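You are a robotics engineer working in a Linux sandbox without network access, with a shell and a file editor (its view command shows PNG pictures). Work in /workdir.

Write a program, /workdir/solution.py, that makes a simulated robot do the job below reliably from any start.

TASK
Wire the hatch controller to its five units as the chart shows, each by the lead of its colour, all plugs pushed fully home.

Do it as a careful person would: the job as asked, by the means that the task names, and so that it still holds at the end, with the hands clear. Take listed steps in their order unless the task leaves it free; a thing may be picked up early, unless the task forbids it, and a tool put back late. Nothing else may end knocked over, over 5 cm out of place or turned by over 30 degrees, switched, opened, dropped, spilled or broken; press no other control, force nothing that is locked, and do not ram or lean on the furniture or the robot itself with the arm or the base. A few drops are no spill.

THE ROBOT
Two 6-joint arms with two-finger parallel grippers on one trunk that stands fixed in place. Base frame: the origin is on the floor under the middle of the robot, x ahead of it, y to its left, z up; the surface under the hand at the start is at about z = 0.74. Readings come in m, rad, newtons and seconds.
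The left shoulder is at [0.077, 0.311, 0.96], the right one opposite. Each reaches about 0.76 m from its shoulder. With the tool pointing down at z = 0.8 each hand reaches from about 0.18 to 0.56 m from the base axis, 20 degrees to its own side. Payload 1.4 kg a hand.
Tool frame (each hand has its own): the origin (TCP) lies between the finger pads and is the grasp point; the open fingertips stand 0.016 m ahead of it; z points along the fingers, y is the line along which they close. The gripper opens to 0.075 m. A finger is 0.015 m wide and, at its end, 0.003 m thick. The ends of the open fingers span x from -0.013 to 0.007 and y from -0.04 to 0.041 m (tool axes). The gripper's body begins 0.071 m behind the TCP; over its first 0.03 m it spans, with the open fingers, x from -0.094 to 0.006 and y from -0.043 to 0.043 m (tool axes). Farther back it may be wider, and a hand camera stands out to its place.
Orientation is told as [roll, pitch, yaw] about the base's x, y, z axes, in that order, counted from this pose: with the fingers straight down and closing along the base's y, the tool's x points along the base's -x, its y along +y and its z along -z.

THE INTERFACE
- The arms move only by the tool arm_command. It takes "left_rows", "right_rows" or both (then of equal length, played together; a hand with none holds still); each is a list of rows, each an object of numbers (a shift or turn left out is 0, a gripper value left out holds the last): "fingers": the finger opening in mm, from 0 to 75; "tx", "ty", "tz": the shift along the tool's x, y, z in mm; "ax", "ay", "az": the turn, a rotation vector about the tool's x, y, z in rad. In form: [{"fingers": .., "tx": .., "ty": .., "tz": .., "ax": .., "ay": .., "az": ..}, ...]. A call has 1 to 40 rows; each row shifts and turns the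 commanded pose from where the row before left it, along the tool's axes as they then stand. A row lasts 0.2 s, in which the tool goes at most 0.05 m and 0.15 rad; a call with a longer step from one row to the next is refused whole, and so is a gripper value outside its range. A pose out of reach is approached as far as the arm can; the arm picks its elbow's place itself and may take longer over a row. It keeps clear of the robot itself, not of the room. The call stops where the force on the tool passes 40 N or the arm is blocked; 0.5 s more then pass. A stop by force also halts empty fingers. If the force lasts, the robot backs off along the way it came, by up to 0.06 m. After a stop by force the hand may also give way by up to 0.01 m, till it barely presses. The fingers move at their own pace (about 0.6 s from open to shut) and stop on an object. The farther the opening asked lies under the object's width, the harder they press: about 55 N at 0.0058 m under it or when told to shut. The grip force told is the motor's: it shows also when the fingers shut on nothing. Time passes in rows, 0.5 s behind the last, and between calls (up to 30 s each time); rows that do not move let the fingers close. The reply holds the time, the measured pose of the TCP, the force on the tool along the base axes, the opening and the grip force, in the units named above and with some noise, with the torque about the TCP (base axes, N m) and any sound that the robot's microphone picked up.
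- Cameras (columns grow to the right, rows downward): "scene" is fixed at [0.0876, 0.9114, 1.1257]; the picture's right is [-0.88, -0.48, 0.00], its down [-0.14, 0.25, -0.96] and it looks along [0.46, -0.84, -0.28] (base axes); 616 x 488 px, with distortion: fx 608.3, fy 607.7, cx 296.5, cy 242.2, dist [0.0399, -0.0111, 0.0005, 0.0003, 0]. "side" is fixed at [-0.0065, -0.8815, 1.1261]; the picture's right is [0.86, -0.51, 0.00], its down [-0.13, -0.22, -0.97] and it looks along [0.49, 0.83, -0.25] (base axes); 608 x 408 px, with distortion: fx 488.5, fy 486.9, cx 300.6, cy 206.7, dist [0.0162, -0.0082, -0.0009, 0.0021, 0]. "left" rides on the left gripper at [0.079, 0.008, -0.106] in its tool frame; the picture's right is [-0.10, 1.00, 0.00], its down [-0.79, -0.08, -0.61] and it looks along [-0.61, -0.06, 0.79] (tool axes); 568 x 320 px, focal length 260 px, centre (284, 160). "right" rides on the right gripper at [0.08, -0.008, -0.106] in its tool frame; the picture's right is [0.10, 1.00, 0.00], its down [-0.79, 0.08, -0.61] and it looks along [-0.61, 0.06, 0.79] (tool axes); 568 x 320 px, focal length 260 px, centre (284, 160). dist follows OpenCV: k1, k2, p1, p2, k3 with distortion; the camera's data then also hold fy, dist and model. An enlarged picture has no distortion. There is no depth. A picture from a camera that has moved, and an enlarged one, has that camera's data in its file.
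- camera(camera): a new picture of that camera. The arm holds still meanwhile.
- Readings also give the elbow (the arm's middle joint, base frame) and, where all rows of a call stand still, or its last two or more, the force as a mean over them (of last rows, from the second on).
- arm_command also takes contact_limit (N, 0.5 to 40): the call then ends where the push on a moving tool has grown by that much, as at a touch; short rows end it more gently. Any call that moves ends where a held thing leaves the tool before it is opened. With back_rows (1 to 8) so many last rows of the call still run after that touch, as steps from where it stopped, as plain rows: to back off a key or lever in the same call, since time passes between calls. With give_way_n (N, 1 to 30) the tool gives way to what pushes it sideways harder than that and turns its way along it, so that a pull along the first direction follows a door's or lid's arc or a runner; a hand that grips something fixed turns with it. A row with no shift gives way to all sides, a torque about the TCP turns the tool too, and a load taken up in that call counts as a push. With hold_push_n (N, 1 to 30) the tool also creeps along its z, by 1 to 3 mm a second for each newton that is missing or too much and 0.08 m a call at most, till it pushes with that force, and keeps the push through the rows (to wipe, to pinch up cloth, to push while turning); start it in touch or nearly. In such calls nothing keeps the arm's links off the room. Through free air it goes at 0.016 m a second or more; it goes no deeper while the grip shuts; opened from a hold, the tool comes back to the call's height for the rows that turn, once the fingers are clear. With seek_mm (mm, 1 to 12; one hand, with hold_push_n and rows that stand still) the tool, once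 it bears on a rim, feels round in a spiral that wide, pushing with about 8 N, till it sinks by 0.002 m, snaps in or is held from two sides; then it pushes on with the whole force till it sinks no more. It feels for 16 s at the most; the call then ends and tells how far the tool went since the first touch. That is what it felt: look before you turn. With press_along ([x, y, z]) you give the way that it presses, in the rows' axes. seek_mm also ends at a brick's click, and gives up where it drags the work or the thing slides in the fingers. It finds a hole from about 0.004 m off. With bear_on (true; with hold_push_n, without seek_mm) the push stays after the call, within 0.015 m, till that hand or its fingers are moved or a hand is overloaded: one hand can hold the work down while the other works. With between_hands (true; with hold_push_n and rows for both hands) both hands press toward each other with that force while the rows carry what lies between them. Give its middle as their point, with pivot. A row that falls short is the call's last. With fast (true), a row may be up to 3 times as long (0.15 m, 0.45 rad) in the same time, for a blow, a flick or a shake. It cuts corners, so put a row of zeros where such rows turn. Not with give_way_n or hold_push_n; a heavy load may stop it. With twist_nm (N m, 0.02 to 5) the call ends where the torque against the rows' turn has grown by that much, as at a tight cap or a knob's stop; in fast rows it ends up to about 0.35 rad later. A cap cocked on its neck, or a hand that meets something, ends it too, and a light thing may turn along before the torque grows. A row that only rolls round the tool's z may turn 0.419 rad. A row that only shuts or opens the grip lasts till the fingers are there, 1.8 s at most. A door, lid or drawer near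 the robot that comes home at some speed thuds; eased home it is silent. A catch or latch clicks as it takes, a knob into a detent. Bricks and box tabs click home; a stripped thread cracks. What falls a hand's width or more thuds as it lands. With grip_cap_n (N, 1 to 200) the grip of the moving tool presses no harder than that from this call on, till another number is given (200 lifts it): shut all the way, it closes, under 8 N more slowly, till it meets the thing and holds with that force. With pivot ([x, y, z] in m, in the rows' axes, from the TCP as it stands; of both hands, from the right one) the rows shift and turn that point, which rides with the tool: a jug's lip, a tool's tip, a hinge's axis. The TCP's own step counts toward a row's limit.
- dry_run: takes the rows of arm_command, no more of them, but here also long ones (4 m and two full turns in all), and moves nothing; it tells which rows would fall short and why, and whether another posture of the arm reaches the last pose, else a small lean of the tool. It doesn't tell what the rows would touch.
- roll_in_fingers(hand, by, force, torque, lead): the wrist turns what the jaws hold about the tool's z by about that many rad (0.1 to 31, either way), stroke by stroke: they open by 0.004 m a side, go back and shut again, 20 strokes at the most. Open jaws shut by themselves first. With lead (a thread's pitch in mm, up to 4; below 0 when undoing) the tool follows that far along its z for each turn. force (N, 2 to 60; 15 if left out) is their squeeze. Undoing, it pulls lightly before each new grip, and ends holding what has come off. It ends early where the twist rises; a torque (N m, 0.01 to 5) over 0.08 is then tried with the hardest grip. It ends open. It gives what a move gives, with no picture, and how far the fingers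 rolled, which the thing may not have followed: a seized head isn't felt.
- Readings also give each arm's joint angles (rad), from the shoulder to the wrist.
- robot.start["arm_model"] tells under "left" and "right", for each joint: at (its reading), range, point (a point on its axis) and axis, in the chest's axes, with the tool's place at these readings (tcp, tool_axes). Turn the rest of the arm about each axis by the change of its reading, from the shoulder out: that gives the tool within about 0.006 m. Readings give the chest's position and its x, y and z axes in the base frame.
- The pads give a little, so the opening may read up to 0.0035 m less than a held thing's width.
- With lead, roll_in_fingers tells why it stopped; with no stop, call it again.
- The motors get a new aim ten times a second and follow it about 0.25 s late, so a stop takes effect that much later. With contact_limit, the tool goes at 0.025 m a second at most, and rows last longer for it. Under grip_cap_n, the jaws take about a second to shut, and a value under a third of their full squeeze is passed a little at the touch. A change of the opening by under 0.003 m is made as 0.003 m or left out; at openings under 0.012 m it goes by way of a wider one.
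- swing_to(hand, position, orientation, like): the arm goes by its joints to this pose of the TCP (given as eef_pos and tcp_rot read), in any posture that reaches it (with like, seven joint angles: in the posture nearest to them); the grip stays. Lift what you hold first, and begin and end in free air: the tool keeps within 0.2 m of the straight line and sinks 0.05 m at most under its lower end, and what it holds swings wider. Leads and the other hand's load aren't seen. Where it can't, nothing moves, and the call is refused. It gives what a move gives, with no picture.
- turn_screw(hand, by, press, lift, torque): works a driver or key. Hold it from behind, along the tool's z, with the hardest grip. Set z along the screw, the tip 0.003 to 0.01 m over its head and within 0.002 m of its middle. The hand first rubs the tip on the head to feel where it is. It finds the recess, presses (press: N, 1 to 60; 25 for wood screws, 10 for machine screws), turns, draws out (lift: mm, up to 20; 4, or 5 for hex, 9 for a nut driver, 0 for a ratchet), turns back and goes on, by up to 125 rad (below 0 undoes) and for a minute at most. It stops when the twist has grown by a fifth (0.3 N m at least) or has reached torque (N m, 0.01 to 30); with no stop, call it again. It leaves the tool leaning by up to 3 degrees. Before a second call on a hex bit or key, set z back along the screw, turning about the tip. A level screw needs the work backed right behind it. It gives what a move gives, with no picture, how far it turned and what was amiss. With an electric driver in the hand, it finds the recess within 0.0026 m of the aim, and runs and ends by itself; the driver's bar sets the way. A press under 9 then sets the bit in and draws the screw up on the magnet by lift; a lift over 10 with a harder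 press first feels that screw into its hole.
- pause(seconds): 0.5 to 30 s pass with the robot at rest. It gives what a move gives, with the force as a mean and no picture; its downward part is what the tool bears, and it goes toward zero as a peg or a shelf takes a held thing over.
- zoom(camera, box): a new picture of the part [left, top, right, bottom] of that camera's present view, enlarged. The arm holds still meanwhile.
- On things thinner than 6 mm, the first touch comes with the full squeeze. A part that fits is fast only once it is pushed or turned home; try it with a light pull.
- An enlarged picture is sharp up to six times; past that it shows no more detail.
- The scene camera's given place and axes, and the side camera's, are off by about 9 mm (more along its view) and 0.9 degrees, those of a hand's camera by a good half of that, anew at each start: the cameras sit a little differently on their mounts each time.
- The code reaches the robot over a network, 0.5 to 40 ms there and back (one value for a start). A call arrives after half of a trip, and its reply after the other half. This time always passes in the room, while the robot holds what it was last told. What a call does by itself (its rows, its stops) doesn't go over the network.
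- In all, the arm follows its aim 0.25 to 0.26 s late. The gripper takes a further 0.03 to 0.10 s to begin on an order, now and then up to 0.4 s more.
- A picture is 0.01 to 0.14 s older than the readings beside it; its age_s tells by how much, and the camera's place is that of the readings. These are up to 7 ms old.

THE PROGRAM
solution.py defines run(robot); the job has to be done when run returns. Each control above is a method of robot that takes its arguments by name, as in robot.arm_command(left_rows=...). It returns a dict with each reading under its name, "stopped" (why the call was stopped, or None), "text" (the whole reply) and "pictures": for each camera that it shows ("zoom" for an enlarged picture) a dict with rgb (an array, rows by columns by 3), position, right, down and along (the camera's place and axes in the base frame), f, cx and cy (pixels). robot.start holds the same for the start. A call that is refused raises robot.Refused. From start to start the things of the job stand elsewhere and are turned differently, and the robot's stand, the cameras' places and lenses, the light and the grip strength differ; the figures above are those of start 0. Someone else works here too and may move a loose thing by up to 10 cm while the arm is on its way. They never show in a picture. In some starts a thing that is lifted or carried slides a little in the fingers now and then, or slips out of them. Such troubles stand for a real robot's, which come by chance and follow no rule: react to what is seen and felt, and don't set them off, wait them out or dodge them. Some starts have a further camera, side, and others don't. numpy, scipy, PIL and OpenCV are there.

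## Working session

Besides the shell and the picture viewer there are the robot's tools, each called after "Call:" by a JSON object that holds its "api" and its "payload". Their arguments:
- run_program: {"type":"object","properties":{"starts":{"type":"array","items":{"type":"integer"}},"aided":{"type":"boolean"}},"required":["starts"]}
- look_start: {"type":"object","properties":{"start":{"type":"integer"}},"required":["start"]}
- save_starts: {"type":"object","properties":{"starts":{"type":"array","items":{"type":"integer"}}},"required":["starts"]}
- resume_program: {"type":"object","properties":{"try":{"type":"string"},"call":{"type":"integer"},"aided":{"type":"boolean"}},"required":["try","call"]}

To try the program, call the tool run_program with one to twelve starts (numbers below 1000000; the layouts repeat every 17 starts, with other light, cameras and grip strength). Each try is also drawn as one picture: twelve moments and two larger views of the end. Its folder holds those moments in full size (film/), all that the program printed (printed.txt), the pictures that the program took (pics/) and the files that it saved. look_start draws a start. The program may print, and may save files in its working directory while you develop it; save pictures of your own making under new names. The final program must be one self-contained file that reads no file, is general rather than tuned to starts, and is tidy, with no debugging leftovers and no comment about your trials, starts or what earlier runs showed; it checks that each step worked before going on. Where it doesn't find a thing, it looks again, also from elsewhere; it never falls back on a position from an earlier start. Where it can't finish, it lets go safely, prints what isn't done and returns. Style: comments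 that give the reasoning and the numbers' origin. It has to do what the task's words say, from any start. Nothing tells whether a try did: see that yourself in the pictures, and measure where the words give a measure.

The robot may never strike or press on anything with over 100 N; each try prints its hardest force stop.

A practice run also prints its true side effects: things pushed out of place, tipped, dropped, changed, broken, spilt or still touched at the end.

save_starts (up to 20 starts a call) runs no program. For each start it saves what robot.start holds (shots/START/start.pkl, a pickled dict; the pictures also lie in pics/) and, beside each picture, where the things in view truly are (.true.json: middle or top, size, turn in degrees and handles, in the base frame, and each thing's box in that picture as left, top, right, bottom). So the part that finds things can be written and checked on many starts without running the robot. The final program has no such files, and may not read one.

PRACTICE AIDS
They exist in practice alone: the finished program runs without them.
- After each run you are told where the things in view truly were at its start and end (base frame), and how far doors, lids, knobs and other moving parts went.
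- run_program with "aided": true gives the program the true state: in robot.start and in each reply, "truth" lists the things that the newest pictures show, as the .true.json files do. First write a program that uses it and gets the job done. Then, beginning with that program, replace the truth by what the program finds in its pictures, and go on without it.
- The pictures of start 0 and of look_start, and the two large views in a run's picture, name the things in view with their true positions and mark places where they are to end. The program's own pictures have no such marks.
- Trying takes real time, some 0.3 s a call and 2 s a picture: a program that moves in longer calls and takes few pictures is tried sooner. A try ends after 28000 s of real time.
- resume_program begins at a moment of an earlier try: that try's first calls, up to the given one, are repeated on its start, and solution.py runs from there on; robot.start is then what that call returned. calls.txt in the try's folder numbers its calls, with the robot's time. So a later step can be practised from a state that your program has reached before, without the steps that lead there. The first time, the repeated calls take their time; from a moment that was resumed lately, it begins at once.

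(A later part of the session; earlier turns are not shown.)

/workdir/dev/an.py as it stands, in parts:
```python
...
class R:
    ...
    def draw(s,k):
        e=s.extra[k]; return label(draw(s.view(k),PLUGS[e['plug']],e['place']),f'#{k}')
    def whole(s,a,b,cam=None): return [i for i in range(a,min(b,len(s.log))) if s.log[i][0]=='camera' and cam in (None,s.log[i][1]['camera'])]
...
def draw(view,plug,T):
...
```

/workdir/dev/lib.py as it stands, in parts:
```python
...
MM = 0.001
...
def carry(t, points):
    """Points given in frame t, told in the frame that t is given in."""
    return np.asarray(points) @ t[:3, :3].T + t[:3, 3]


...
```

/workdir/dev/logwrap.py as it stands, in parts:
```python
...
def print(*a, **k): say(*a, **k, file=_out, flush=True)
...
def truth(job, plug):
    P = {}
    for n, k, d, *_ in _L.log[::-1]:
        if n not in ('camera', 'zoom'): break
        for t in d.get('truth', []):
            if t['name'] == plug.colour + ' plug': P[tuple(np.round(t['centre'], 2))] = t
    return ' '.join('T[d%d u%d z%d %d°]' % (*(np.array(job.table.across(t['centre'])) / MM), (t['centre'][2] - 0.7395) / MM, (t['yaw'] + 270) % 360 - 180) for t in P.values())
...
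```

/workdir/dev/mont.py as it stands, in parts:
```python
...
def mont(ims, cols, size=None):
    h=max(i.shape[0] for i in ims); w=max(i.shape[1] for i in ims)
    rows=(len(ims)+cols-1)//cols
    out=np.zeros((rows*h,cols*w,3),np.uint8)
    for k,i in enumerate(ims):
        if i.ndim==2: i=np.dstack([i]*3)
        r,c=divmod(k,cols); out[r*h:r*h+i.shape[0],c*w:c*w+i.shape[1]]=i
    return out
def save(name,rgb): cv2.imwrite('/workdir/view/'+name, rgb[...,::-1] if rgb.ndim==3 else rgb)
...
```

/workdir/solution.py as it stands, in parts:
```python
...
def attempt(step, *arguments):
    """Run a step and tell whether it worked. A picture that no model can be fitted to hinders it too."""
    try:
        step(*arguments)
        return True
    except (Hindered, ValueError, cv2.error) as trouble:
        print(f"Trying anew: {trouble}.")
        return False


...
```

Call:
{"api": "run_program", "payload": {"starts": [203,138,140,151,162,144,141,147], "aided": true}}

```text
start 203: the program ran to its end; ended at 1369 s after 1746 calls; force stops 0; side effects: none; picture: runs/030_start203/film.png
truly, at the start (base frame, m): red lead middle [0.652, -0.391, 0.743]; red plug middle [0.543, -0.402, 0.746], turned 112.0 degrees; red plug middle [0.566, -0.457, 0.746], turned 112.0 degrees; green lead middle [0.304, -0.13, 0.744]; green plug middle [0.414, -0.144, 0.746], turned -115.0 degrees; green plug middle [0.393, -0.204, 0.746], turned -115.0 degrees; white lead middle [0.335, 0.214, 0.743]; white plug middle [0.41, 0.294, 0.746], turned -59.0 degrees; white plug middle [0.441, 0.242, 0.746], turned -59.0 degrees; yellow lead middle [0.608, 0.46, 0.743]; yellow plug middle [0.498, 0.442, 0.747], turned 114.0 degrees; yellow plug middle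 [0.523, 0.388, 0.747], turned 114.0 degrees; blue lead middle [0.34, -0.008, 0.742]; blue plug middle [0.405, 0.079, 0.745], turned -53.0 degrees; blue plug middle [0.441, 0.032, 0.745], turned -53.0 degrees
truly, at the end (base frame, m): red lead middle [0.382, 0.109, 0.756]; red plug middle [0.49, 0.076, 0.778], turned -89.0 degrees; red plug middle [0.49, 0.15, 0.778], turned -90.0 degrees; green lead middle [0.38, 0.127, 0.755]; green plug middle [0.492, 0.222, 0.778], turned -90.0 degrees; green plug middle [0.492, 0.038, 0.778], turned -90.0 degrees; white lead middle [0.397, 0.179, 0.755]; white plug middle [0.49, 0.3, 0.778], turned -90.0 degrees; white plug middle [0.49, 0.0, 0.778], turned 90.0 degrees; yellow lead middle [0.376, -0.115, 0.754]; yellow plug middle [0.491, -0.18, 0.778], turned -90.0 degrees; yellow plug middle [0.491, -0.076, 0.777], turned -90.0 degrees; blue lead middle [0.386, -0.16, 0.753]; blue plug middle [0.489, -0.038, 0.778], turned -90.0 degrees; blue plug middle [0.489, -0.295, 0.778], turned -90.0 degrees

start 138: the program ran to its end; ended at 3920 s after 3980 calls; force stops 0; side effects: none; picture: runs/030_start138/film.png
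truly, at the start (base frame, m): red lead middle [0.728, -0.451, 0.743]; red plug middle [0.632, -0.399, 0.746], turned 77.0 degrees; red plug middle [0.619, -0.457, 0.746], turned 77.0 degrees; green lead middle [0.156, -0.27, 0.712]; green plug middle [0.244, -0.209, 0.747], turned -75.0 degrees; green plug middle [0.26, -0.27, 0.746], turned -76.0 degrees; white lead middle [0.293, 0.246, 0.743]; white plug middle [0.401, 0.232, 0.746], turned -113.0 degrees; white plug middle [0.378, 0.177, 0.746], turned -113.0 degrees; yellow lead middle [0.55, 0.412, 0.743]; yellow plug middle [0.442, 0.387, 0.747], turned 119.0 degrees; yellow plug middle [0.471, 0.334, 0.747], turned 119.0 degrees; blue lead middle [0.245, -0.071, 0.742]; blue plug middle [0.351, -0.046, 0.745], turned -93.0 degrees; blue plug middle [0.348, -0.106, 0.745], turned -93.0 degrees; wiring chart middle [0.648, 0.031, 0.873], turned -92.0 degrees
truly, at the end (base frame, m): red lead middle [0.336, 0.056, 0.76]; red plug middle [0.44, 0.026, 0.778], turned -89.0 degrees; red plug middle [0.44, 0.1, 0.778], turned -89.0 degrees; green lead middle [0.332, 0.059, 0.754]; green plug middle [0.442, 0.172, 0.778], turned -90.0 degrees; green plug middle [0.442, -0.012, 0.778], turned -90.0 degrees; white lead middle [0.33, 0.1, 0.757]; white plug middle [0.44, -0.05, 0.778], turned 80.0 degrees; white plug middle [0.44, 0.25, 0.778], turned 89.0 degrees; yellow lead middle [0.19, -0.179, 0.609]; yellow plug middle [0.188, -0.185, 0.37], turned 140.0 degrees; yellow plug middle [0.302, -0.149, 0.754], turned -31.0 degrees; blue lead middle [0.331, -0.208, 0.753]; blue plug middle [0.439, -0.088, 0.778], turned -90.0 degrees; blue plug middle [0.439, -0.345, 0.778], turned -90.0 degrees
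EXC

start 140: the program ran to its end; ended at 2763 s after 2955 calls; force stops 0; side effects: wire white lead is still touched; picture: runs/030_start140/film.png
truly, at the start (base frame, m): red lead middle [0.658, -0.345, 0.743]; red plug middle [0.553, -0.375, 0.746], turned 122.0 degrees; red plug middle [0.585, -0.425, 0.746], turned 122.0 degrees; green lead middle [0.246, -0.225, 0.735]; green plug middle [0.351, -0.194, 0.746], turned -89.0 degrees; green plug middle [0.352, -0.252, 0.746], turned -89.0 degrees; white lead middle [0.227, 0.273, 0.731]; white plug middle [0.334, 0.257, 0.746], turned -114.0 degrees; white plug middle [0.31, 0.204, 0.747], turned -113.0 degrees; yellow lead middle [0.726, 0.426, 0.743]; yellow plug middle [0.623, 0.385, 0.747], turned 127.0 degrees; yellow plug middle [0.659, 0.338, 0.747], turned 127.0 degrees; blue lead middle [0.315, -0.002, 0.742]; blue plug middle [0.423, -0.02, 0.745], turned -115.0 degrees; blue plug middle [0.397, -0.074, 0.745], turned -115.0 degrees; wiring chart middle [0.709, 0.049, 0.873], turned -93.0 degrees
truly, at the end (base frame, m): red lead middle [0.38, 0.098, 0.756]; red plug middle [0.49, 0.076, 0.778], turned -90.0 degrees; red plug middle [0.49, 0.15, 0.778], turned -90.0 degrees; green lead middle [0.382, 0.141, 0.754]; green plug middle [0.492, 0.222, 0.778], turned -90.0 degrees; green plug middle [0.492, 0.038, 0.778], turned -91.0 degrees; white lead middle [0.415, 0.177, 0.778]; white plug middle [0.49, 0.0, 0.778], turned -90.0 degrees; white plug middle [0.49, 0.3, 0.778], turned 90.0 degrees; yellow lead middle [0.369, -0.105, 0.762]; yellow plug middle [0.491, -0.18, 0.778], turned -90.0 degrees; yellow plug middle [0.49, -0.076, 0.778], turned -90.0 degrees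; blue lead middle [0.338, -0.041, 0.758]; blue plug middle [0.489, -0.038, 0.777], turned -90.0 degrees; blue plug middle [0.4, -0.141, 0.75], turned -103.0 degrees; wiring chart middle [0.709, 0.049, 0.873], turned -93.0 degrees
EXC

start 151: the simulator could not run this start; take another

start 162: the program ran to its end; ended at 2269 s after 2522 calls; force stops 0; side effects: none; picture: runs/030_start162/film.png
truly, at the start (base frame, m): red lead middle [0.641, -0.381, 0.743]; red plug middle [0.546, -0.326, 0.746], turned 76.0 degrees; red plug middle [0.531, -0.384, 0.746], turned 76.0 degrees; green lead middle [0.304, -0.195, 0.742]; green plug middle [0.411, -0.162, 0.746], turned -88.0 degrees; green plug middle [0.412, -0.221, 0.746], turned -88.0 degrees; white lead middle [0.281, 0.35, 0.743]; white plug middle [0.388, 0.332, 0.746], turned -115.0 degrees; white plug middle [0.363, 0.278, 0.746], turned -115.0 degrees; yellow lead middle [0.741, 0.422, 0.743]; yellow plug middle [0.634, 0.451, 0.747], turned 91.0 degrees; yellow plug middle [0.635, 0.391, 0.747], turned 91.0 degrees; blue lead middle [0.295, 0.098, 0.742]; blue plug middle [0.4, 0.067, 0.745], turned -122.0 degrees; blue plug middle [0.368, 0.016, 0.745], turned -122.0 degrees; wiring chart middle [0.651, 0.095, 0.873], turned -86.0 degrees
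truly, at the end (base frame, m): red lead middle [0.325, 0.236, 0.754]; red plug middle [0.44, 0.176, 0.778], turned -90.0 degrees; red plug middle [0.44, 0.25, 0.778], turned -89.0 degrees; green lead middle [0.319, 0.222, 0.778]; green plug middle [0.442, 0.322, 0.778], turned -92.0 degrees; green plug middle [0.442, 0.138, 0.778], turned 90.0 degrees; white lead middle [0.339, 0.247, 0.753]; white plug middle [0.44, 0.4, 0.778], turned -89.0 degrees; white plug middle [0.44, 0.1, 0.778], turned -90.0 degrees; yellow lead middle [0.349, 0.028, 0.76]; yellow plug middle [0.441, -0.08, 0.778], turned -90.0 degrees; yellow plug middle [0.441, 0.024, 0.778], turned -90.0 degrees; blue lead middle [0.333, -0.069, 0.753]; blue plug middle [0.439, 0.062, 0.778], turned -90.0 degrees; blue plug middle [0.439, -0.195, 0.778], turned -90.0 degrees

start 144: the program ran to its end; ended at 1963 s after 2208 calls; force stops 0; side effects: none; picture: runs/030_start144/film.png
truly, at the start (base frame, m): red lead middle [0.734, -0.316, 0.743]; red plug middle [0.625, -0.319, 0.746], turned 108.0 degrees; red plug middle [0.643, -0.376, 0.746], turned 108.0 degrees; green lead middle [0.221, -0.184, 0.741]; green plug middle [0.329, -0.16, 0.746], turned -93.0 degrees; green plug middle [0.326, -0.219, 0.746], turned -93.0 degrees; white lead middle [0.289, 0.19, 0.743]; white plug middle [0.375, 0.19, 0.746], turned -73.0 degrees; white plug middle [0.392, 0.133, 0.746], turned -73.0 degrees; yellow lead middle [0.53, 0.457, 0.743]; yellow plug middle [0.442, 0.49, 0.747], turned 55.0 degrees; yellow plug middle [0.407, 0.441, 0.747], turned 55.0 degrees; blue lead middle [0.233, 0.033, 0.742]; blue plug middle [0.339, 0.057, 0.745], turned -93.0 degrees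; blue plug middle [0.336, -0.002, 0.745], turned -93.0 degrees; wiring chart middle [0.642, 0.082, 0.873], turned -90.0 degrees
truly, at the end (base frame, m): red lead middle [0.351, 0.197, 0.757]; red plug middle [0.44, 0.2, 0.778], turned 87.0 degrees; red plug middle [0.44, 0.126, 0.778], turned 90.0 degrees; green lead middle [0.33, 0.177, 0.755]; green plug middle [0.442, 0.272, 0.778], turned -90.0 degrees; green plug middle [0.442, 0.088, 0.778], turned -90.0 degrees; white lead middle [0.338, 0.213, 0.754]; white plug middle [0.44, 0.35, 0.778], turned -89.0 degrees; white plug middle [0.44, 0.05, 0.778], turned -90.0 degrees; yellow lead middle [0.322, -0.095, 0.755]; yellow plug middle [0.441, -0.13, 0.778], turned -90.0 degrees; yellow plug middle [0.441, -0.026, 0.778], turned -90.0 degrees; blue lead middle [0.336, -0.115, 0.752]; blue plug middle [0.439, 0.012, 0.778], turned -90.0 degrees; blue plug middle [0.439, -0.245, 0.778], turned -91.0 degrees

start 141: the program ran to its end; ended at 1619 s after 1801 calls; force stops 0; side effects: none; picture: runs/030_start141/film.png
truly, at the start (base frame, m): red lead middle [0.697, -0.483, 0.743]; red plug middle [0.633, -0.395, 0.746], turned 52.0 degrees; red plug middle [0.596, -0.442, 0.746], turned 52.0 degrees; green lead middle [0.274, -0.297, 0.742]; green plug middle [0.376, -0.252, 0.746], turned -82.0 degrees; green plug middle [0.385, -0.312, 0.746], turned -82.0 degrees; white lead middle [0.279, 0.227, 0.743]; white plug middle [0.367, 0.294, 0.746], turned -69.0 degrees; white plug middle [0.388, 0.238, 0.746], turned -69.0 degrees; yellow lead middle [0.497, 0.47, 0.743]; yellow plug middle [0.392, 0.434, 0.747], turned 124.0 degrees; yellow plug middle [0.426, 0.385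, 0.747], turned 124.0 degrees; blue lead middle [0.296, 0.106, 0.744]; blue plug middle [0.398, 0.125, 0.745], turned -95.0 degrees; blue plug middle [0.401, 0.066, 0.745], turned -91.0 degrees; wiring chart middle [0.662, -0.035, 0.873], turned -91.0 degrees
truly, at the end (base frame, m): red lead middle [0.329, 0.143, 0.778]; red plug middle [0.44, 0.076, 0.778], turned 91.0 degrees; red plug middle [0.44, 0.15, 0.778], turned -90.0 degrees; green lead middle [0.331, 0.163, 0.756]; green plug middle [0.442, 0.222, 0.778], turned -90.0 degrees; green plug middle [0.442, 0.038, 0.778], turned 90.0 degrees; white lead middle [0.341, 0.139, 0.752]; white plug middle [0.44, 0.3, 0.778], turned -89.0 degrees; white plug middle [0.44, 0.0, 0.778], turned -90.0 degrees; yellow lead middle [0.335, -0.087, 0.756]; yellow plug middle [0.441, -0.18, 0.778], turned -90.0 degrees; yellow plug middle [0.441, -0.076, 0.778], turned -91.0 degrees; blue lead middle [0.336, -0.165, 0.753]; blue plug middle [0.439, -0.038, 0.778], turned -90.0 degrees; blue plug middle [0.439, -0.295, 0.778], turned -90.0 degrees

start 147: the program ran to its end; ended at 2140 s after 2353 calls; force stops 0; side effects: none; picture: runs/030_start147/film.png
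truly, at the start (base frame, m): red lead middle [0.559, -0.415, 0.743]; red plug middle [0.451, -0.402, 0.746], turned 99.0 degrees; red plug middle [0.46, -0.461, 0.746], turned 99.0 degrees; green lead middle [0.15, -0.187, 0.714]; green plug middle [0.249, -0.147, 0.747], turned -86.0 degrees; green plug middle [0.254, -0.208, 0.746], turned -86.0 degrees; white lead middle [0.301, 0.16, 0.743]; white plug middle [0.409, 0.189, 0.746], turned -90.0 degrees; white plug middle [0.405, 0.126, 0.746], turned -93.0 degrees; yellow lead middle [0.719, 0.285, 0.743]; yellow plug middle [0.63, 0.351, 0.747], turned 69.0 degrees; yellow plug middle [0.608, 0.295, 0.747], turned 69.0 degrees; blue lead middle [0.296, -0.033, 0.742]; blue plug middle [0.403, -0.018, 0.745], turned -97.0 degrees; blue plug middle [0.392, -0.076, 0.745], turned -99.0 degrees; wiring chart middle [0.672, -0.093, 0.873], turned -88.0 degrees
truly, at the end (base frame, m): red lead middle [0.333, 0.105, 0.755]; red plug middle [0.44, 0.076, 0.778], turned -90.0 degrees; red plug middle [0.44, 0.15, 0.778], turned -90.0 degrees; green lead middle [0.33, 0.123, 0.756]; green plug middle [0.442, 0.222, 0.778], turned -90.0 degrees; green plug middle [0.442, 0.038, 0.778], turned -90.0 degrees; white lead middle [0.339, 0.145, 0.753]; white plug middle [0.44, 0.3, 0.778], turned -90.0 degrees; white plug middle [0.44, 0.0, 0.778], turned -91.0 degrees; yellow lead middle [0.331, -0.112, 0.755]; yellow plug middle [0.441, -0.18, 0.778], turned -90.0 degrees; yellow plug middle [0.441, -0.076, 0.778], turned -91.0 degrees; blue lead middle [0.346, -0.129, 0.756]; blue plug middle [0.44, -0.038, 0.778], turned -90.0 degrees; blue plug middle [0.439, -0.295, 0.778], turned 90.0 degrees
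```

```bash
cd /workdir && cp dev/final_029.py solution.py; ls runs/030_start151; for s in 203 141 144 147 162; do echo "== $s"; grep -E "SABOTAGE|DROPPED|HAUL|Trying|PUTBACK|Done|Not done|Abort|pull" runs/030_start$s/out.txt | awk '/pull/{p=$0; next} {if(p)print p; p=""; print}' | sed 's/Trying anew: /  ! /' | cut -c1-110 | uniq -c | sed 's/^ *1 //; s/^ *//' ; done
```

```text
out.txt
pics
printed.txt
solution.py
== 203
0     0 SABOTAGE {'port 3', 'port 5'} 
336   217 DROPPED port 3 0.30 
3   ! there is no free way.
3   ! no loose white plug is to be seen.
718   431 HAUL LAMP left 
739   444    pull 12 [-76.68   0.16 -33.06   0.06  13.56  -0.05] pop 
1149   783 DROPPED port 5 0.34 
3   ! no loose yellow plug is to be seen.
1479  1058 HAUL SCREEN right 
1499  1074    pull 12 [-76.11 -13.32 -30.92  -2.29  12.47   1.56] pop 
Done: all ten plugs are seen to be home.
== 141
0     0 SABOTAGE {'port 1', 'port 2'} 
440   298 DROPPED port 2 0.34 
3   ! there is no free way.
3   ! no loose green plug is to be seen.
758   501 HAUL SENSOR left 
778   516    pull 9 [-22.76  -1.86  -5.27  -0.04   3.06  -0.07] pop 
2   ! the fingers get no clean hold of the yellow plug.
1344  1128 DROPPED port 1 0.34 
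3   ! there is no free way.
3   ! no loose red plug is to be seen.
1662  1442 HAUL MOTOR left 
1682  1460    pull 12 [-73.41  17.66 -31.39   2.8   13.12  -2.24] pop 
Done: all ten plugs are seen to be home.
== 144
0     0 SABOTAGE {'port 1', 'READER'} 
442   286 DROPPED READER 0.34 
3   ! there is no free way.
3   ! no loose blue plug is to be seen.
761   483 HAUL port 4 right 
784   496    pull 15 [-91.41 -15.67 -31.87  -5.62  14.96   5.69] pop 
2   ! the fingers get no clean hold of the yellow plug.
! the arm fell short.
1330  1078 PUTBACK (d311 u-138 -88°) -> (d165 u20 -90°) 0.00 
1368  1126 DROPPED port 1 0.32 
39   ! there is no free way.
1476  1126 HAUL MOTOR left 
1493  1191    pull 9 [-6.8  -3.91 -2.09 -0.78  0.22 -0.39]  
! stopped in row 1 (left hand): the arm was blocked; the commanded pose is now the measured one.
3   ! no loose red plug is to be seen.
1987  1708 HAUL port 1 left 
2010  1728    pull 15 [-79.76  14.98 -32.9    4.11  14.48  -3.06] pop 
! the red plug has shifted in the fingers.
2038  1772 PUTBACK (d47 u-76 -1°) -> (d60 u-99 0°) 0.00 
Done: all ten plugs are seen to be home.
== 147
0     0 SABOTAGE {'READER', 'port 3'} 
! a pose is out of reach.
204   139 PUTBACK (d137 u-296 -5°) -> (d135 u-294 -10°) 0.00 
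! a pose is out of reach.
244   165 PUTBACK (d136 u-289 -9°) -> (d135 u-294 -10°) 0.00 
! a pose is out of reach.
285   193 PUTBACK (d134 u-292 -7°) -> (d135 u-294 -10°) 0.00 
10   ! the fingers get no clean hold of the green plug.
1128   875 DROPPED READER 0.34 
3   ! there is no free way.
3   ! no loose blue plug is to be seen.
1446  1156 HAUL port 4 right 
1469  1176    pull 15 [-80.76 -15.19 -32.54  -5.75  13.93   4.67] pop 
3   ! no loose white plug is to be seen.
Done: all ten plugs are seen to be home.
== 162
0     0 SABOTAGE {'port 2', 'port 1'} 
360   265 DROPPED port 2 0.28 
3   ! there is no free way.
3   ! no loose green plug is to be seen.
677   468 HAUL SENSOR left 
695   479    pull 9 [-77.41  -4.4  -31.42  -0.45  12.48   0.55] pop 
! the surroundings of SENSOR are not to be seen.
1117   840 DROPPED port 1 0.28 
3   ! there is no free way.
3   ! no loose red plug is to be seen.
1440  1133 HAUL MOTOR left 
1460  1150    pull 12 [-76.11   6.97 -31.72   1.59  12.97  -0.31] pop 
3   ! the red plug lies where no hand can take it.
3   ! no loose green plug is to be seen.
1892  1589 HAUL port 2 left 
1909  1607    pull 9 [-12.91  -1.62  -1.78  -0.19  -0.2   -0.49]  
! the surroundings of port 2 are not to be seen.
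3   ! no loose green plug is to be seen.
2383  2106 HAUL SENSOR left 
2403  2127    pull 9 [-78.44  -4.32 -30.94  -1.03  12.62  -0.19] pop 
Done: all ten plugs are seen to be home.
```

```bash
cd /workdir && for s in 138 140 151; do echo "== $s"; grep -E "SABOTAGE|DROPPED|HAUL|Trying|PUTBACK|Done|Not done|Abort|pull" runs/030_start$s/out.txt | awk '/pull/{p=$0; next} {if(p)print p; p=""; print}' | sed 's/Trying anew: /  ! /' | cut -c1-100 | uniq -c | sed 's/^ *1 //; s/^ *//' ; done; echo; grep -E "green|Trying" runs/030_start147/out.txt | grep -v "recognise" | sed 's/ T\[.*//' | cut -c1-130 | sed -n 4,50p
```

```text
== 138
0     0 SABOTAGE {'port 5', 'port 3'} 
340   227 DROPPED port 3 0.28 
11   ! there is no free way.
3   ! no loose white plug is to be seen.
758   464 HAUL LAMP left 
776   476    pull 9 [-4.64 -2.82 -2.74  0.04  0.   -0.08]  
! stopped in row 1 (left hand): the arm was blocked; the commanded pose is now the measured one.
! the arm fell short.
! the fingers get no clean hold of the white plug.
! the arm fell short.
1314   936 PUTBACK (d340 u180 -155°) -> (d105 u80 -140°) 0.00 
! the yellow plug lies on its side and has to be tipped over.
1348   981 PUTBACK (d116 u47 131°) -> (d165 u35 20°) 0.83 
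! the yellow plug lies on its side and has to be tipped over.
1380  1020 PUTBACK (d125 u81 61°) -> (d90 u80 59°) -0.83 
! a pose is out of reach.
! the yellow plug lies on its side and has to be tipped over.
1412  1056 PUTBACK (d80 u77 58°) -> (d105 u80 10°) 0.83 
! the yellow plug lies on its side and has to be tipped over.
1445  1096 PUTBACK (d127 u90 54°) -> (d75 u95 50°) -0.83 
! the arm fell short.
1452  1107 PUTBACK (d73 u94 50°) -> (d105 u110 20°) 0.83 
! the yellow plug lies on its side and has to be tipped over.
1485  1151 PUTBACK (d99 u88 47°) -> (d75 u80 40°) -0.83 
! a pose is out of reach.
! the yellow plug lies on its side and has to be tipped over.
1519  1195 PUTBACK (d69 u86 44°) -> (d105 u80 10°) 0.83 
! the yellow plug lies on its side and has to be tipped over.
1552  1245 PUTBACK (d116 u88 60°) -> (d75 u80 50°) -0.83 
! the arm fell short.
1559  1257 PUTBACK (d74 u78 50°) -> (d105 u110 20°) 0.83 
! the yellow plug lies on its side and has to be tipped over.
1592  1298 PUTBACK (d97 u87 48°) -> (d75 u80 40°) -0.83 
! a pose is out of reach.
! the yellow plug lies on its side and has to be tipped over.
1624  1336 PUTBACK (d70 u84 42°) -> (d105 u110 20°) 0.83 
! the yellow plug lies on its side and has to be tipped over.
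1657  1375 PUTBACK (d92 u85 48°) -> (d75 u110 50°) -0.83 
! the arm fell short.
1664  1387 PUTBACK (d72 u106 50°) -> (d105 u110 20°) 0.83 
! the yellow plug lies on its side and has to be tipped over.
1697  1432 PUTBACK (d101 u93 44°) -> (d75 u95 50°) -0.83 
! a pose is out of reach.
1707  1452 HAUL SCREEN right 
1725  1471    pull 9 [-66.24  -8.45 -25.47  -1.78  10.85   0.86] pop 
! the surroundings of SCREEN are not to be seen.
1761  1513 DROPPED port 5 0.28 
8   ! the fingers get no clean hold of the yellow plug.
! no loose white plug is to be seen.
! the white plug isn't where it seemed to be.
! no loose white plug is to be seen.
! the white plug isn't where it seemed to be.
! the white plug lies where no hand can take it.
2602  2433 HAUL port 3 right 
2629  2472    pull 15 [-80.99 -16.8  -32.1   -5.15  13.93   4.55] pop 
11   ! the fingers get no clean hold of the yellow plug.
if _tries[name] > MAX_TRIES: raise Abort(name)
<run_path>.Abort: port 5
== 140
0     0 SABOTAGE {'port 5', 'port 3'} 
253   173 DROPPED port 3 0.30 
3   ! there is no free way.
3   ! no loose white plug is to be seen.
649   392 HAUL LAMP left 
666   403    pull 9 [-4.47  0.43 -2.32  0.01 -0.29  0.2 ]  
! stopped in row 1 (left hand): the arm was blocked; the commanded pose is now the measured one.
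3   ! the yellow plug isn't where it seemed to be.
! the fingers get no clean hold of the yellow plug.
1164   803 DROPPED port 5 0.34 
3   ! no loose yellow plug is to be seen.
1496  1110 HAUL SCREEN right 
1516  1127    pull 12 [-75.03 -10.81 -29.98  -2.87  12.28   1.48] pop 
3   ! no loose white plug is to be seen.
2203  1870 HAUL port 3 left 
2226  1897    pull 15 [-84.1    8.7  -31.16   5.25  13.69  -5.04] pop 
! the fingers get no clean hold of the blue plug.
! the blue plug lies on its side and has to be tipped over.
2407  2121 PUTBACK (d208 u86 -79°) -> (d135 u80 -80°) 0.83 
! a pose is out of reach.
! the blue plug lies on its side and has to be tipped over.
2450  2176 PUTBACK (d122 u83 -52°) -> (d135 u95 0°) -0.83 
! the blue plug lies on its side and has to be tipped over.
2483  2219 PUTBACK (d134 u104 -25°) -> (d135 u95 -50°) 0.83 
! the arm fell short.
2491  2233 PUTBACK (d133 u94 -50°) -> (d135 u110 0°) -0.83 
! the blue plug lies on its side and has to be tipped over.
2524  2278 PUTBACK (d131 u116 -31°) -> (d120 u110 -50°) 0.83 
! the arm fell short.
2532  2292 PUTBACK (d118 u109 -50°) -> (d120 u140 -10°) -0.83 
19   ! a pose is out of reach.
2583  2306 HAUL port 4 right 
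2598  2342    pull 6 [-5.13  2.86 -1.77  0.78  0.06  0.37]  
! the surroundings of port 4 are not to be seen.
! the blue plug lies on its side and has to be tipped over.
2627  2374 PUTBACK (d117 u141 -32°) -> (d120 u140 -59°) 0.83 
! the arm fell short.
2635  2387 PUTBACK (d117 u138 -60°) -> (d120 u140 -10°) -0.83 
! the blue plug lies on its side and has to be tipped over.
2670  2432 PUTBACK (d117 u138 -25°) -> (d105 u140 -10°) 0.83 
! the blue plug lies on its side and has to be tipped over.
3   ! there is no place for the blue plug.
! the blue plug lies on its side and has to be tipped over.
2731  2504 PUTBACK (d94 u134 -19°) -> (d90 u140 -10°) 0.83 
! the blue plug lies on its side and has to be tipped over.
2764  2543 PUTBACK (d82 u136 -18°) -> (d105 u140 -10°) -0.83 
3   ! a pose is out of reach.
! the blue plug lies on its side and has to be tipped over.
2802  2587 PUTBACK (d101 u142 -12°) -> (d105 u140 -10°) 0.83 
! the blue plug lies on its side and has to be tipped over.
2836  2629 PUTBACK (d95 u134 -16°) -> (d105 u140 -10°) -0.83 
7   ! a pose is out of reach.
! the blue plug lies on its side and has to be tipped over.
2885  2678 PUTBACK (d104 u141 -11°) -> (d105 u140 -10°) 0.83 
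! the blue plug lies on its side and has to be tipped over.
2948  2751 PUTBACK (d94 u133 -16°) -> (d105 u140 -10°) -0.83 
3   ! a pose is out of reach.
if _tries[name] > MAX_TRIES: raise Abort(name)
<run_path>.Abort: READER
== 151
0     0 SABOTAGE {'port 3', 'port 5'} 
209   142 DROPPED port 3 0.32 
39   ! there is no free way.
362   142 HAUL LAMP left 
379   181    pull 9 [-44.44   3.35 -17.1    1.12   7.27  -1.14] pop 
! a pose is out of reach.
844   555 PUTBACK (d168 u121 60°) -> (d165 u20 59°) 0.00 
7   ! the fingers get no clean hold of the yellow plug.
! stopped in row 1 (right hand): the force on the tool passed its limit at 40 N (the readings are 
3   ! the fingers get no clean hold of the yellow plug.
1096   755 HAUL SCREEN right 

 401   271 FOUND green (d200 u205 2°)1.00 (d204 u143 -1°)0.99
 401   271 SHIFT green right (d200 u205 2°) -> (d75 u215 80°) 0.09 F-12 b14 
 404   278    close green 1.00 130 [-3.27 -3.77  2.33  0.37  0.24  0.55] #60
 407   280    close green 1.00 129 [-0.24 -0.37  0.32  0.22 -0.33  0.01] #61
 436   304 FOUND green (d224 u122 106°)0.97 (d73 u213 70°)1.00
 436   304 SHIFT green right (d224 u122 106°) -> (d150 u50 80°) 0.253 F-24 b14 skew-48 
 440   311    close green 1.00 130 [-5.9   4.86  0.99  0.51  2.02 -0.08] #64
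 443   312    close green 1.00 127 [ 0.17 -0.28  0.93 -0.08  0.81 -0.16] #65
 451   321    close green 1.00 128 [-0.17  0.11 -1.71 -0.51  0.66  0.08] #66
 454   322    close green 1.00 128 [-0.19  0.04  0.29 -0.33  0.73 -0.02] #67
 462   331    close green 1.00 128 [-0.23 -0.7   0.22 -0.51  0.04  0.05] #68
 465   332    close green 1.00 130 [ 0.5   0.9  -0.2  -0.29 -0.58  0.03] #69
 469   336    close green 1.00 130 [-0.77 -0.82  0.04 -0.36  0.3  -0.08] #70
 472   337    close green 1.00 128 [ 0.43  0.48  0.14 -0.22 -0.6   0.01] #71
 480   346    close green 1.00 128 [ 0.37 -0.24 -0.08 -0.53  0.25  0.36] #72
 483   347    close green 1.00 130 [-0.56  0.42 -0.01 -0.27  0.18 -0.  ] #73
Trying anew: the fingers get no clean hold of the green plug.
 500   356 FOUND green (d226 u130 106°)1.00 (d73 u212 70°)1.00
 500   356 SHIFT green right (d226 u130 106°) -> (d135 u35 100°) 0.232 B-24 b14 skew12 
 503   364    close green 1.00 117 [ 0.49 -1.79 -1.29  0.03 -1.3  -0.06] #75
 506   365    close green 0.97 111 [-0.16  0.03 -0.13  0.03  0.17 -0.13] #76
 510   368    close green 0.99 116 [ 0.39  0.97  0.35 -0.22 -0.33  0.21] #77
 513   370    close green 0.99 113 [ 0.46 -0.58  0.11  0.33  0.11 -0.15] #78
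 521   378    close green 1.00 117 [-0.04  0.28  0.34 -0.25 -0.8   0.21] #79
 524   380    close green 0.97 111 [-0.75 -0.35 -0.72 -0.12  0.93 -0.08] #80
 528   384    close green 0.97 113 [-0.26  0.36 -0.6   0.08  0.47  0.04] #81
 531   385    close green 0.99 122 [ 0.93 -0.19  0.43  0.06  1.12 -0.13] #82
 539   394    close green 1.00 123 [-0.08  0.08  0.01 -0.2   0.23  0.13] #83
 542   396    close green 0.99 113 [-0.08 -0.54  0.89  0.    0.02 -0.24] #84
Trying anew: the fingers get no clean hold of the green plug.
 563   412 FOUND green (d225 u128 106°)1.00 (d73 u212 70°)1.00
 563   412 SHIFT green left (d225 u128 106°) -> (d105 u-219 59°) 0.129 B-12 b14 skew48 
 568   420    close green 1.00 111 [-0.36 -0.38  1.6   0.13 -0.87 -0.08] #86
 571   421    close green 1.00 109 [ 0.17 -0.02  0.12 -0.16 -0.75  0.25] #87
 580   430    close green 1.00 112 [ 0.19  0.35  0.71  0.15 -0.62  0.14] #88
Trying anew: the fingers get no clean hold of the green plug.
 594   436 FOUND green (d225 u128 106°)1.00 (d73 u212 70°)1.00
 594   436 SHIFT green right (d225 u128 106°) -> (d105 u-84 119°) 0.261 B-12 b14 skew24 
 598   444    close green 1.00 111 [-1.29 -0.64 -2.76 -0.06 -0.78  0.09] #90
 601   445    close green 0.97 108 [ 0.83  0.16  0.2   0.03  0.68 -0.21] #91
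 608   451    close green 1.00 111 [-0.44  0.81 -0.14  0.48 -0.14  0.29] #92
 611   453    close green 0.99 111 [ 0.3  -0.53  0.39  0.24 -0.1  -0.14] #93
 620   462    close green 0.93 104 [-0.47 -0.27 -0.39  0.13 -0.8   0.27] #94
 623   463    close green 1.00 110 [ 0.34  0.15  0.59  0.15  1.12 -0.4 ] #95
 632   472    close green 1.00 111 [-0.08 -0.03 -0.23 -0.18 -0.2   0.08] #96
 635   474    close green 0.97 109 [ 0.03 -0.04 -0.19  0.15 -0.43  0.13] #97
 644   483    close green 0.97 111 [-0.81  1.14 -1.71 -0.18 -0.3   0.23] #98
```

```bash
cd /workdir && awk '$1>=436 && $1<=680' runs/030_start147/out.txt | grep -E "down|NOTE|SHIFT|PLUG|grip|aside" | cut -c1-150 | head -60; echo ...; awk '$1>=680 && $1<=1130' runs/030_start147/out.txt | grep -E "SHIFT|PLUG" | cut -c1-110
```

```text
 436   304 SHIFT green right (d224 u122 106°) -> (d150 u50 80°) 0.253 F-24 b14 skew-48 
 444   315    down [ 1.34 -0.55  4.23] 
 446   317    down [-0.31 -0.33  4.61] 
 448   320    down [ 0.86 -2.23  4.45] 
 455   324    down [-0.71 -0.33  5.56] 
 457   327    down [ 0.53 -0.84  5.73] 
 459   329    down [ 0.43 -1.03  5.79] 
 466   334    down [ 0.26 -0.02  6.34] 
 473   339    down [-0.78  0.85  5.51] 
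 475   342    down [ 0.7  -1.68  5.14] 
 477   344    down [-0.76  1.22  5.28] 
 484   349    down [-0.53  1.22  6.23] 
 500   356 SHIFT green right (d226 u130 106°) -> (d135 u35 100°) 0.232 B-24 b14 skew12 
 507   367    down [1.25 1.64 6.06] 
 514   372    down [-0.69 -1.35  5.29] 
 516   375    down [ 0.76 -0.35  5.43] 
 518   377    down [ 0.79 -0.83  4.99] 
 525   382    down [-0.28  1.18  6.34] 
 532   387    down [0.11 2.39 5.19] 
 534   390    down [ 0.32 -3.04  4.86] 
 536   393    down [0.64 3.1  4.81] 
 543   398    down [0.4  4.66 5.34] 
 545   400    down [ 0.04 -3.79  5.31] 
 547   403    down [-0.83  3.29  5.34] 
 563   412 SHIFT green left (d225 u128 106°) -> (d105 u-219 59°) 0.129 B-12 b14 skew48 
 572   423    down [-5.3  -1.5   5.62] 
 574   426    down [ 0.34 -0.57  4.88] 
 576   428    down [-2.3   0.15  5.22] 
 594   436 SHIFT green right (d225 u128 106°) -> (d105 u-84 119°) 0.261 B-12 b14 skew24 
 602   447    down [-0.3   1.29  4.43] 
 604   450    down [ 1.52 -4.37  6.16] 
 612   455    down [-1.08  2.66  4.05] 
 614   458    down [ 0.26 -1.7   3.78] 
 616   460    down [0.24 1.67 3.86] 
 624   465    down [-0.73  3.13  4.17] 
 626   468    down [ 0.49 -0.37  3.79] 
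 628   471    down [ 0.62 -2.67  5.5 ] 
 636   476    down [-1.46  1.63  4.32] 
 638   479    down [ 0.23 -0.88  4.4 ] 
 640   482    down [0.41 2.7  4.15] 
 648   487    down [-0.2   2.19  4.33] 
 650   489    down [ 1.14 -3.53  6.27] 
 666   498 SHIFT green right (d224 u129 106°) -> (d135 u155 80°) 0.286 B-24 b14 skew24 
 675   508    down [0.71 0.23 5.09] 
 677   511    down [-1.25 -0.56  5.28] 
 679   514    down [ 0.85 -2.    5.17] 
...
 734   552 SHIFT green right (d226 u129 106°) -> (d135 u155 80°) 0.318 B-24 b14 skew36 
 792   598 SHIFT green right (d227 u129 106°) -> (d135 u35 100°) 0.332 B-24 b14 skew12 
 851   649 SHIFT green left (d226 u129 107°) -> (d105 u-219 59°) 0.229 B-12 b14 skew48 
 871   663 SHIFT green right (d223 u123 107°) -> (d75 u-84 140°) 0.28 F-24 b14 skew-48 
 929   707 SHIFT green right (d226 u129 107°) -> (d75 u-84 140°) 0.38 F-24 b14 skew-48 
 984   749 SHIFT green right (d73 u212 69°) -> (d105 u-84 29°) 0.012 F10 b14 
1021   780 SHIFT green left (d232 u110 147°) -> (d105 u-219 50°) 0.096 B-12 b14 skew24 
1051   810 PLUG port 2 green right (d131 u-90 69°) F35 b16 
```

```bash
cd /workdir && dev/py <<'EOF'
r=R(30,147)
for k in (61,65,67,76,87,91):
    e=r.extra[k]; p=carry(e['place'],(-0.014,0,0)); print(k,p/MM,(p[2]-e['table'])/MM,e['table']/MM,r.truth(e['call'],'green'))
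ims=[r.im(i) for i in (r.whole(420,436,'right')[-1],r.whole(436,444)[-1],r.whole(500,507)[-1],r.whole(563,572)[-1])]+[r.draw(65),r.draw(76)]
save('a.png',mont(ims,3))
for i in (443,445,447,506,571): print(i,r.log[i][0],r.log[i][2]['right_wrist_force'],r.log[i][2]['left_wrist_force'],r.log[i][2]['right_gripper_width'])
EOF
```

```text
61 [ 245.6  -213.2   740.22] 8.515647839702378 731.7027753913216 [(array([ 0.25, -0.15,  0.75]), 4, 88), (array([ 0.25, -0.21,  0.75]), 4, 90)]
65 [ 224.37 -132.63  740.17] 8.471210081555602 731.6999520747322 [(array([ 0.23, -0.12,  0.75]), 107, 90), (array([ 0.38, -0.21,  0.75]), 72, 90)]
67 [ 224.34 -133.05  739.11] 7.412772068467466 731.6999520747335 [(array([ 0.23, -0.12,  0.75]), 107, 90), (array([ 0.38, -0.21,  0.75]), 72, 90)]
76 [ 226.04 -132.58  737.43] 5.770935655218357 731.6580515282158 [(array([ 0.23, -0.12,  0.75]), 108, 90), (array([ 0.38, -0.21,  0.75]), 72, 90)]
87 [ 226.27 -131.91  739.95] 8.344021206640683 731.6055779697165 [(array([ 0.23, -0.12,  0.75]), 108, 90), (array([ 0.38, -0.21,  0.75]), 72, 90)]
91 [ 226.5  -132.18  737.94] 6.318834815958185 731.622960779292 [(array([ 0.23, -0.12,  0.75]), 108, 90), (array([ 0.38, -0.21,  0.75]), 72, 90)]
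443 arm_command [-1.1, -3.8, 4.5] [-1.3, -1.8, -0.7] 0.0484
445 arm_command [-2.5, -2.0, 4.4] [-0.2, -1.5, -0.9] 0.0484
447 arm_command [-0.2, -0.9, 5.9] [-0.6, -0.8, -0.7] 0.0484
506 arm_command [-2.1, -4.4, 8.5] [0.2, -0.7, 0.6] 0.0293
571 arm_command [0.2, 0.3, -1.6] [-3.4, 5.0, 3.3] 0.0
```

View /workdir/view/a.png

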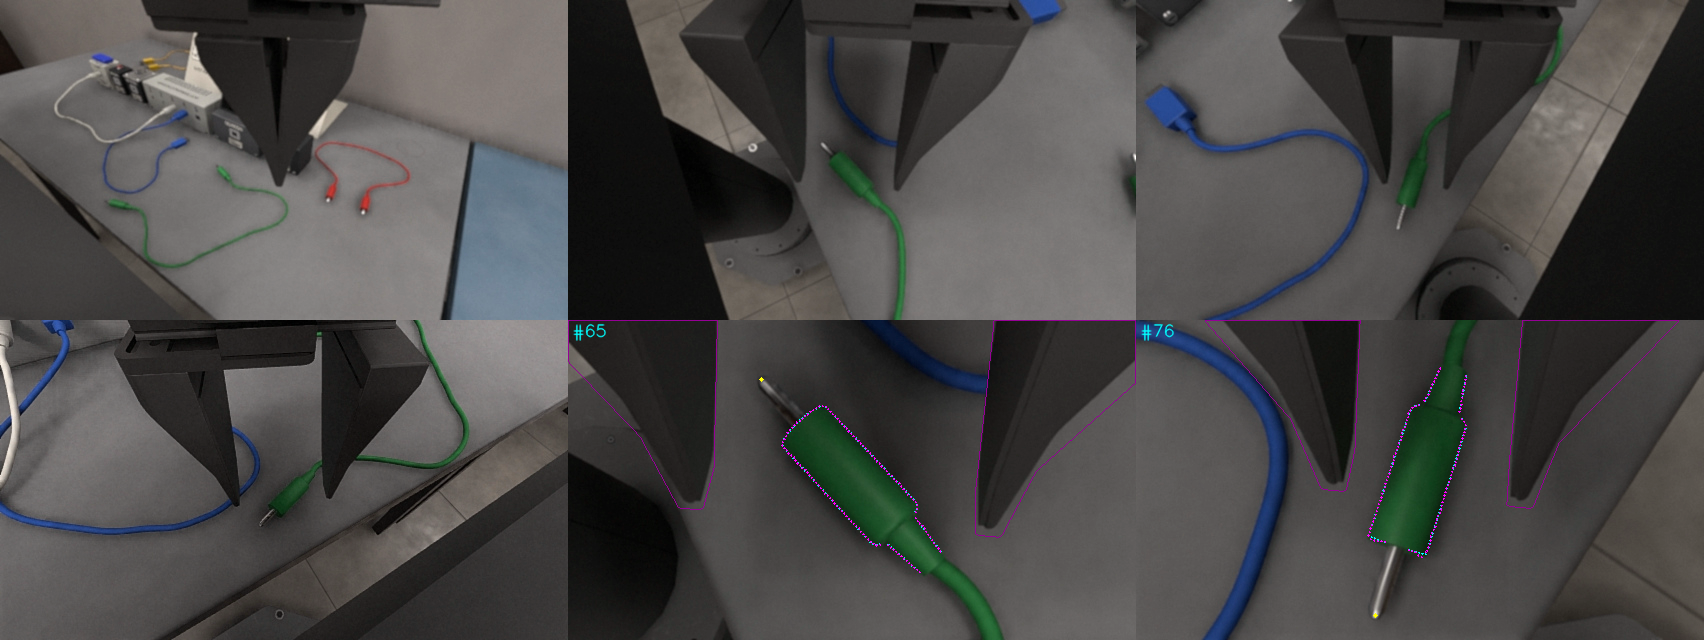

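```bash
cd /workdir && grep -h "panel" runs/030_start147/out.txt runs/028_start147/out.txt | cut -c1-160; cat > dev/downstat.py <<'EOF'
import glob,re,sys,numpy as np
rows=[]
for f in sorted(sum([glob.glob(f'/workdir/runs/{int(n):03d}_*/out.txt') for n in sys.argv[1:]],[])):
    z0=None; cur=None; first=False
    for l in open(f):
        if ' panel ' in l: z0=float(l.split('[')[1].split(']')[0].split()[2])-777.6
        if re.search('SHIFT|PLUG ',l):
            m=re.search(r'\(d(-?\d+) u(-?\d+)',l); h=re.search(r' ([FB])(-?\d+) b',l); cur=(int(m[1]),int(m[2]),int(h[2])); first=True
        if ' down ' in l and first and z0 is not None:
            rows.append((int(f.split('start')[1].split('/')[0]),z0,*cur,float(l.split('[')[1].split(']')[0].split()[2]))); first=False
A=np.array(rows); print(len(A),'panel z errors',np.round(sorted(set(A[:,1])),1))
for lo,hi in ((-300,-50),(-50,60),(60,120),(120,170),(170,300)):
    out=[]
    for a,b in ((-20,-3),(-3,0),(0,3),(3,20)):
        m=(A[:,2]>=lo)&(A[:,2]<hi)&(A[:,1]>=a)&(A[:,1]<b); out.append('%5.1f±%.1f(%3d)'%(np.median(A[m,5]),A[m,5].std(),m.sum()) if m.any() else '      -      ')
    print('depth',lo,hi,*out)
for t in sorted(set(A[:,4])): m=A[:,4]==t; print('tilt',t,m.sum(),np.round(np.percentile(A[m,5],[10,50,90]),1))
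print(A[A[:,5]>3.2].round(1).tolist())
EOF
python3 dev/downstat.py 23 24 28 30
```

```text
  64    51    panel [455.24  -9.21 772.39] -1.43 chart (np.float64(90.0), 120) dict_keys(['left', 'right']) 
  64    51    panel [455.24  -9.79 772.59] -1.51 chart (np.float64(90.0), 120) dict_keys(['left', 'right']) 
709 panel z errors [-7.  -6.8 -6.1 -6.  -5.9 -5.9 -5.9 -5.8 -5.6 -5.5 -5.4 -5.2 -5.1 -5.
 -4.9 -4.8 -4.8 -4.5 -4.4 -4.2 -4.1 -4.  -4.  -4.  -3.8 -3.8 -3.5 -3.1
 -2.9 -2.9 -2.6 -2.3 -1.9 -1.8 -1.8 -1.6 -1.5 -1.5 -1.  -0.9 -0.6 -0.4
  0. ]
depth -300 -50   0.3±1.7( 48)   0.1±1.1( 16)   0.5±0.8(  2)       -      
depth -50 60   0.3±1.0( 57)  -0.3±0.8( 23)  -0.7±0.0(  1)       -      
depth 60 120   0.1±0.9(227)   0.0±0.7(148)  -0.3±0.6(  6)       -      
depth 120 170   0.4±1.4( 86)   0.2±1.0( 41)   0.1±1.5(  6)       -      
depth 170 300   1.9±2.3( 33)   1.0±1.0( 15)       -             -      
tilt -24.0 12 [1.7 5.2 6.6]
tilt -12.0 15 [0.3 0.9 3.7]
tilt 0.0 25 [-0.3  0.5  1.5]
tilt 10.0 97 [-0.8  0.   1. ]
tilt 20.0 43 [-0.7  0.3  1.2]
tilt 28.0 23 [-0.3  0.3  1.2]
tilt 35.0 489 [-0.8  0.2  1.4]
tilt 41.0 5 [-0.3  0.2  1.2]
[[102.0, -3.1, 79.0, 7.0, 35.0, 4.0], [111.0, -4.8, 44.0, 261.0, 35.0, 3.3], [113.0, -5.5, 214.0, 133.0, 0.0, 3.8], [119.0, -2.9, -128.0, -436.0, 28.0, 3.4], [125.0, -3.8, 122.0, 225.0, 35.0, 5.0], [145.0, -5.4, -179.0, -349.0, 35.0, 4.7], [140.0, -4.4, 124.0, -212.0, 35.0, 5.5], [143.0, -4.5, 113.0, 142.0, 35.0, 5.0], [147.0, -5.0, 226.0, 120.0, -24.0, 5.6], [149.0, 0.0, 157.0, -223.0, 35.0, 4.0], [162.0, -5.1, -179.0, -349.0, 35.0, 4.1], [140.0, -3.5, 136.0, 239.0, 35.0, 4.2], [147.0, -5.2, 224.0, 122.0, -24.0, 4.2], [147.0, -5.2, 226.0, 130.0, -24.0, 6.1], [147.0, -5.2, 225.0, 128.0, -12.0, 5.6], [147.0, -5.2, 225.0, 128.0, -12.0, 4.4], [147.0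, -5.2, 224.0, 129.0, -24.0, 5.1], [147.0, -5.2, 226.0, 129.0, -24.0, 7.0], [147.0, -5.2, 227.0, 129.0, -24.0, 6.5], [147.0, -5.2, 223.0, 123.0, -24.0, 5.3], [147.0, -5.2, 226.0, 129.0, -24.0, 6.6], [151.0, -5.9, 142.0, 31.0, 0.0, 5.6], [162.0, -5.0, 44.0, 261.0, 35.0, 3.9], [162.0, -5.0, -179.0, -350.0, 35.0, 9.6]]
```

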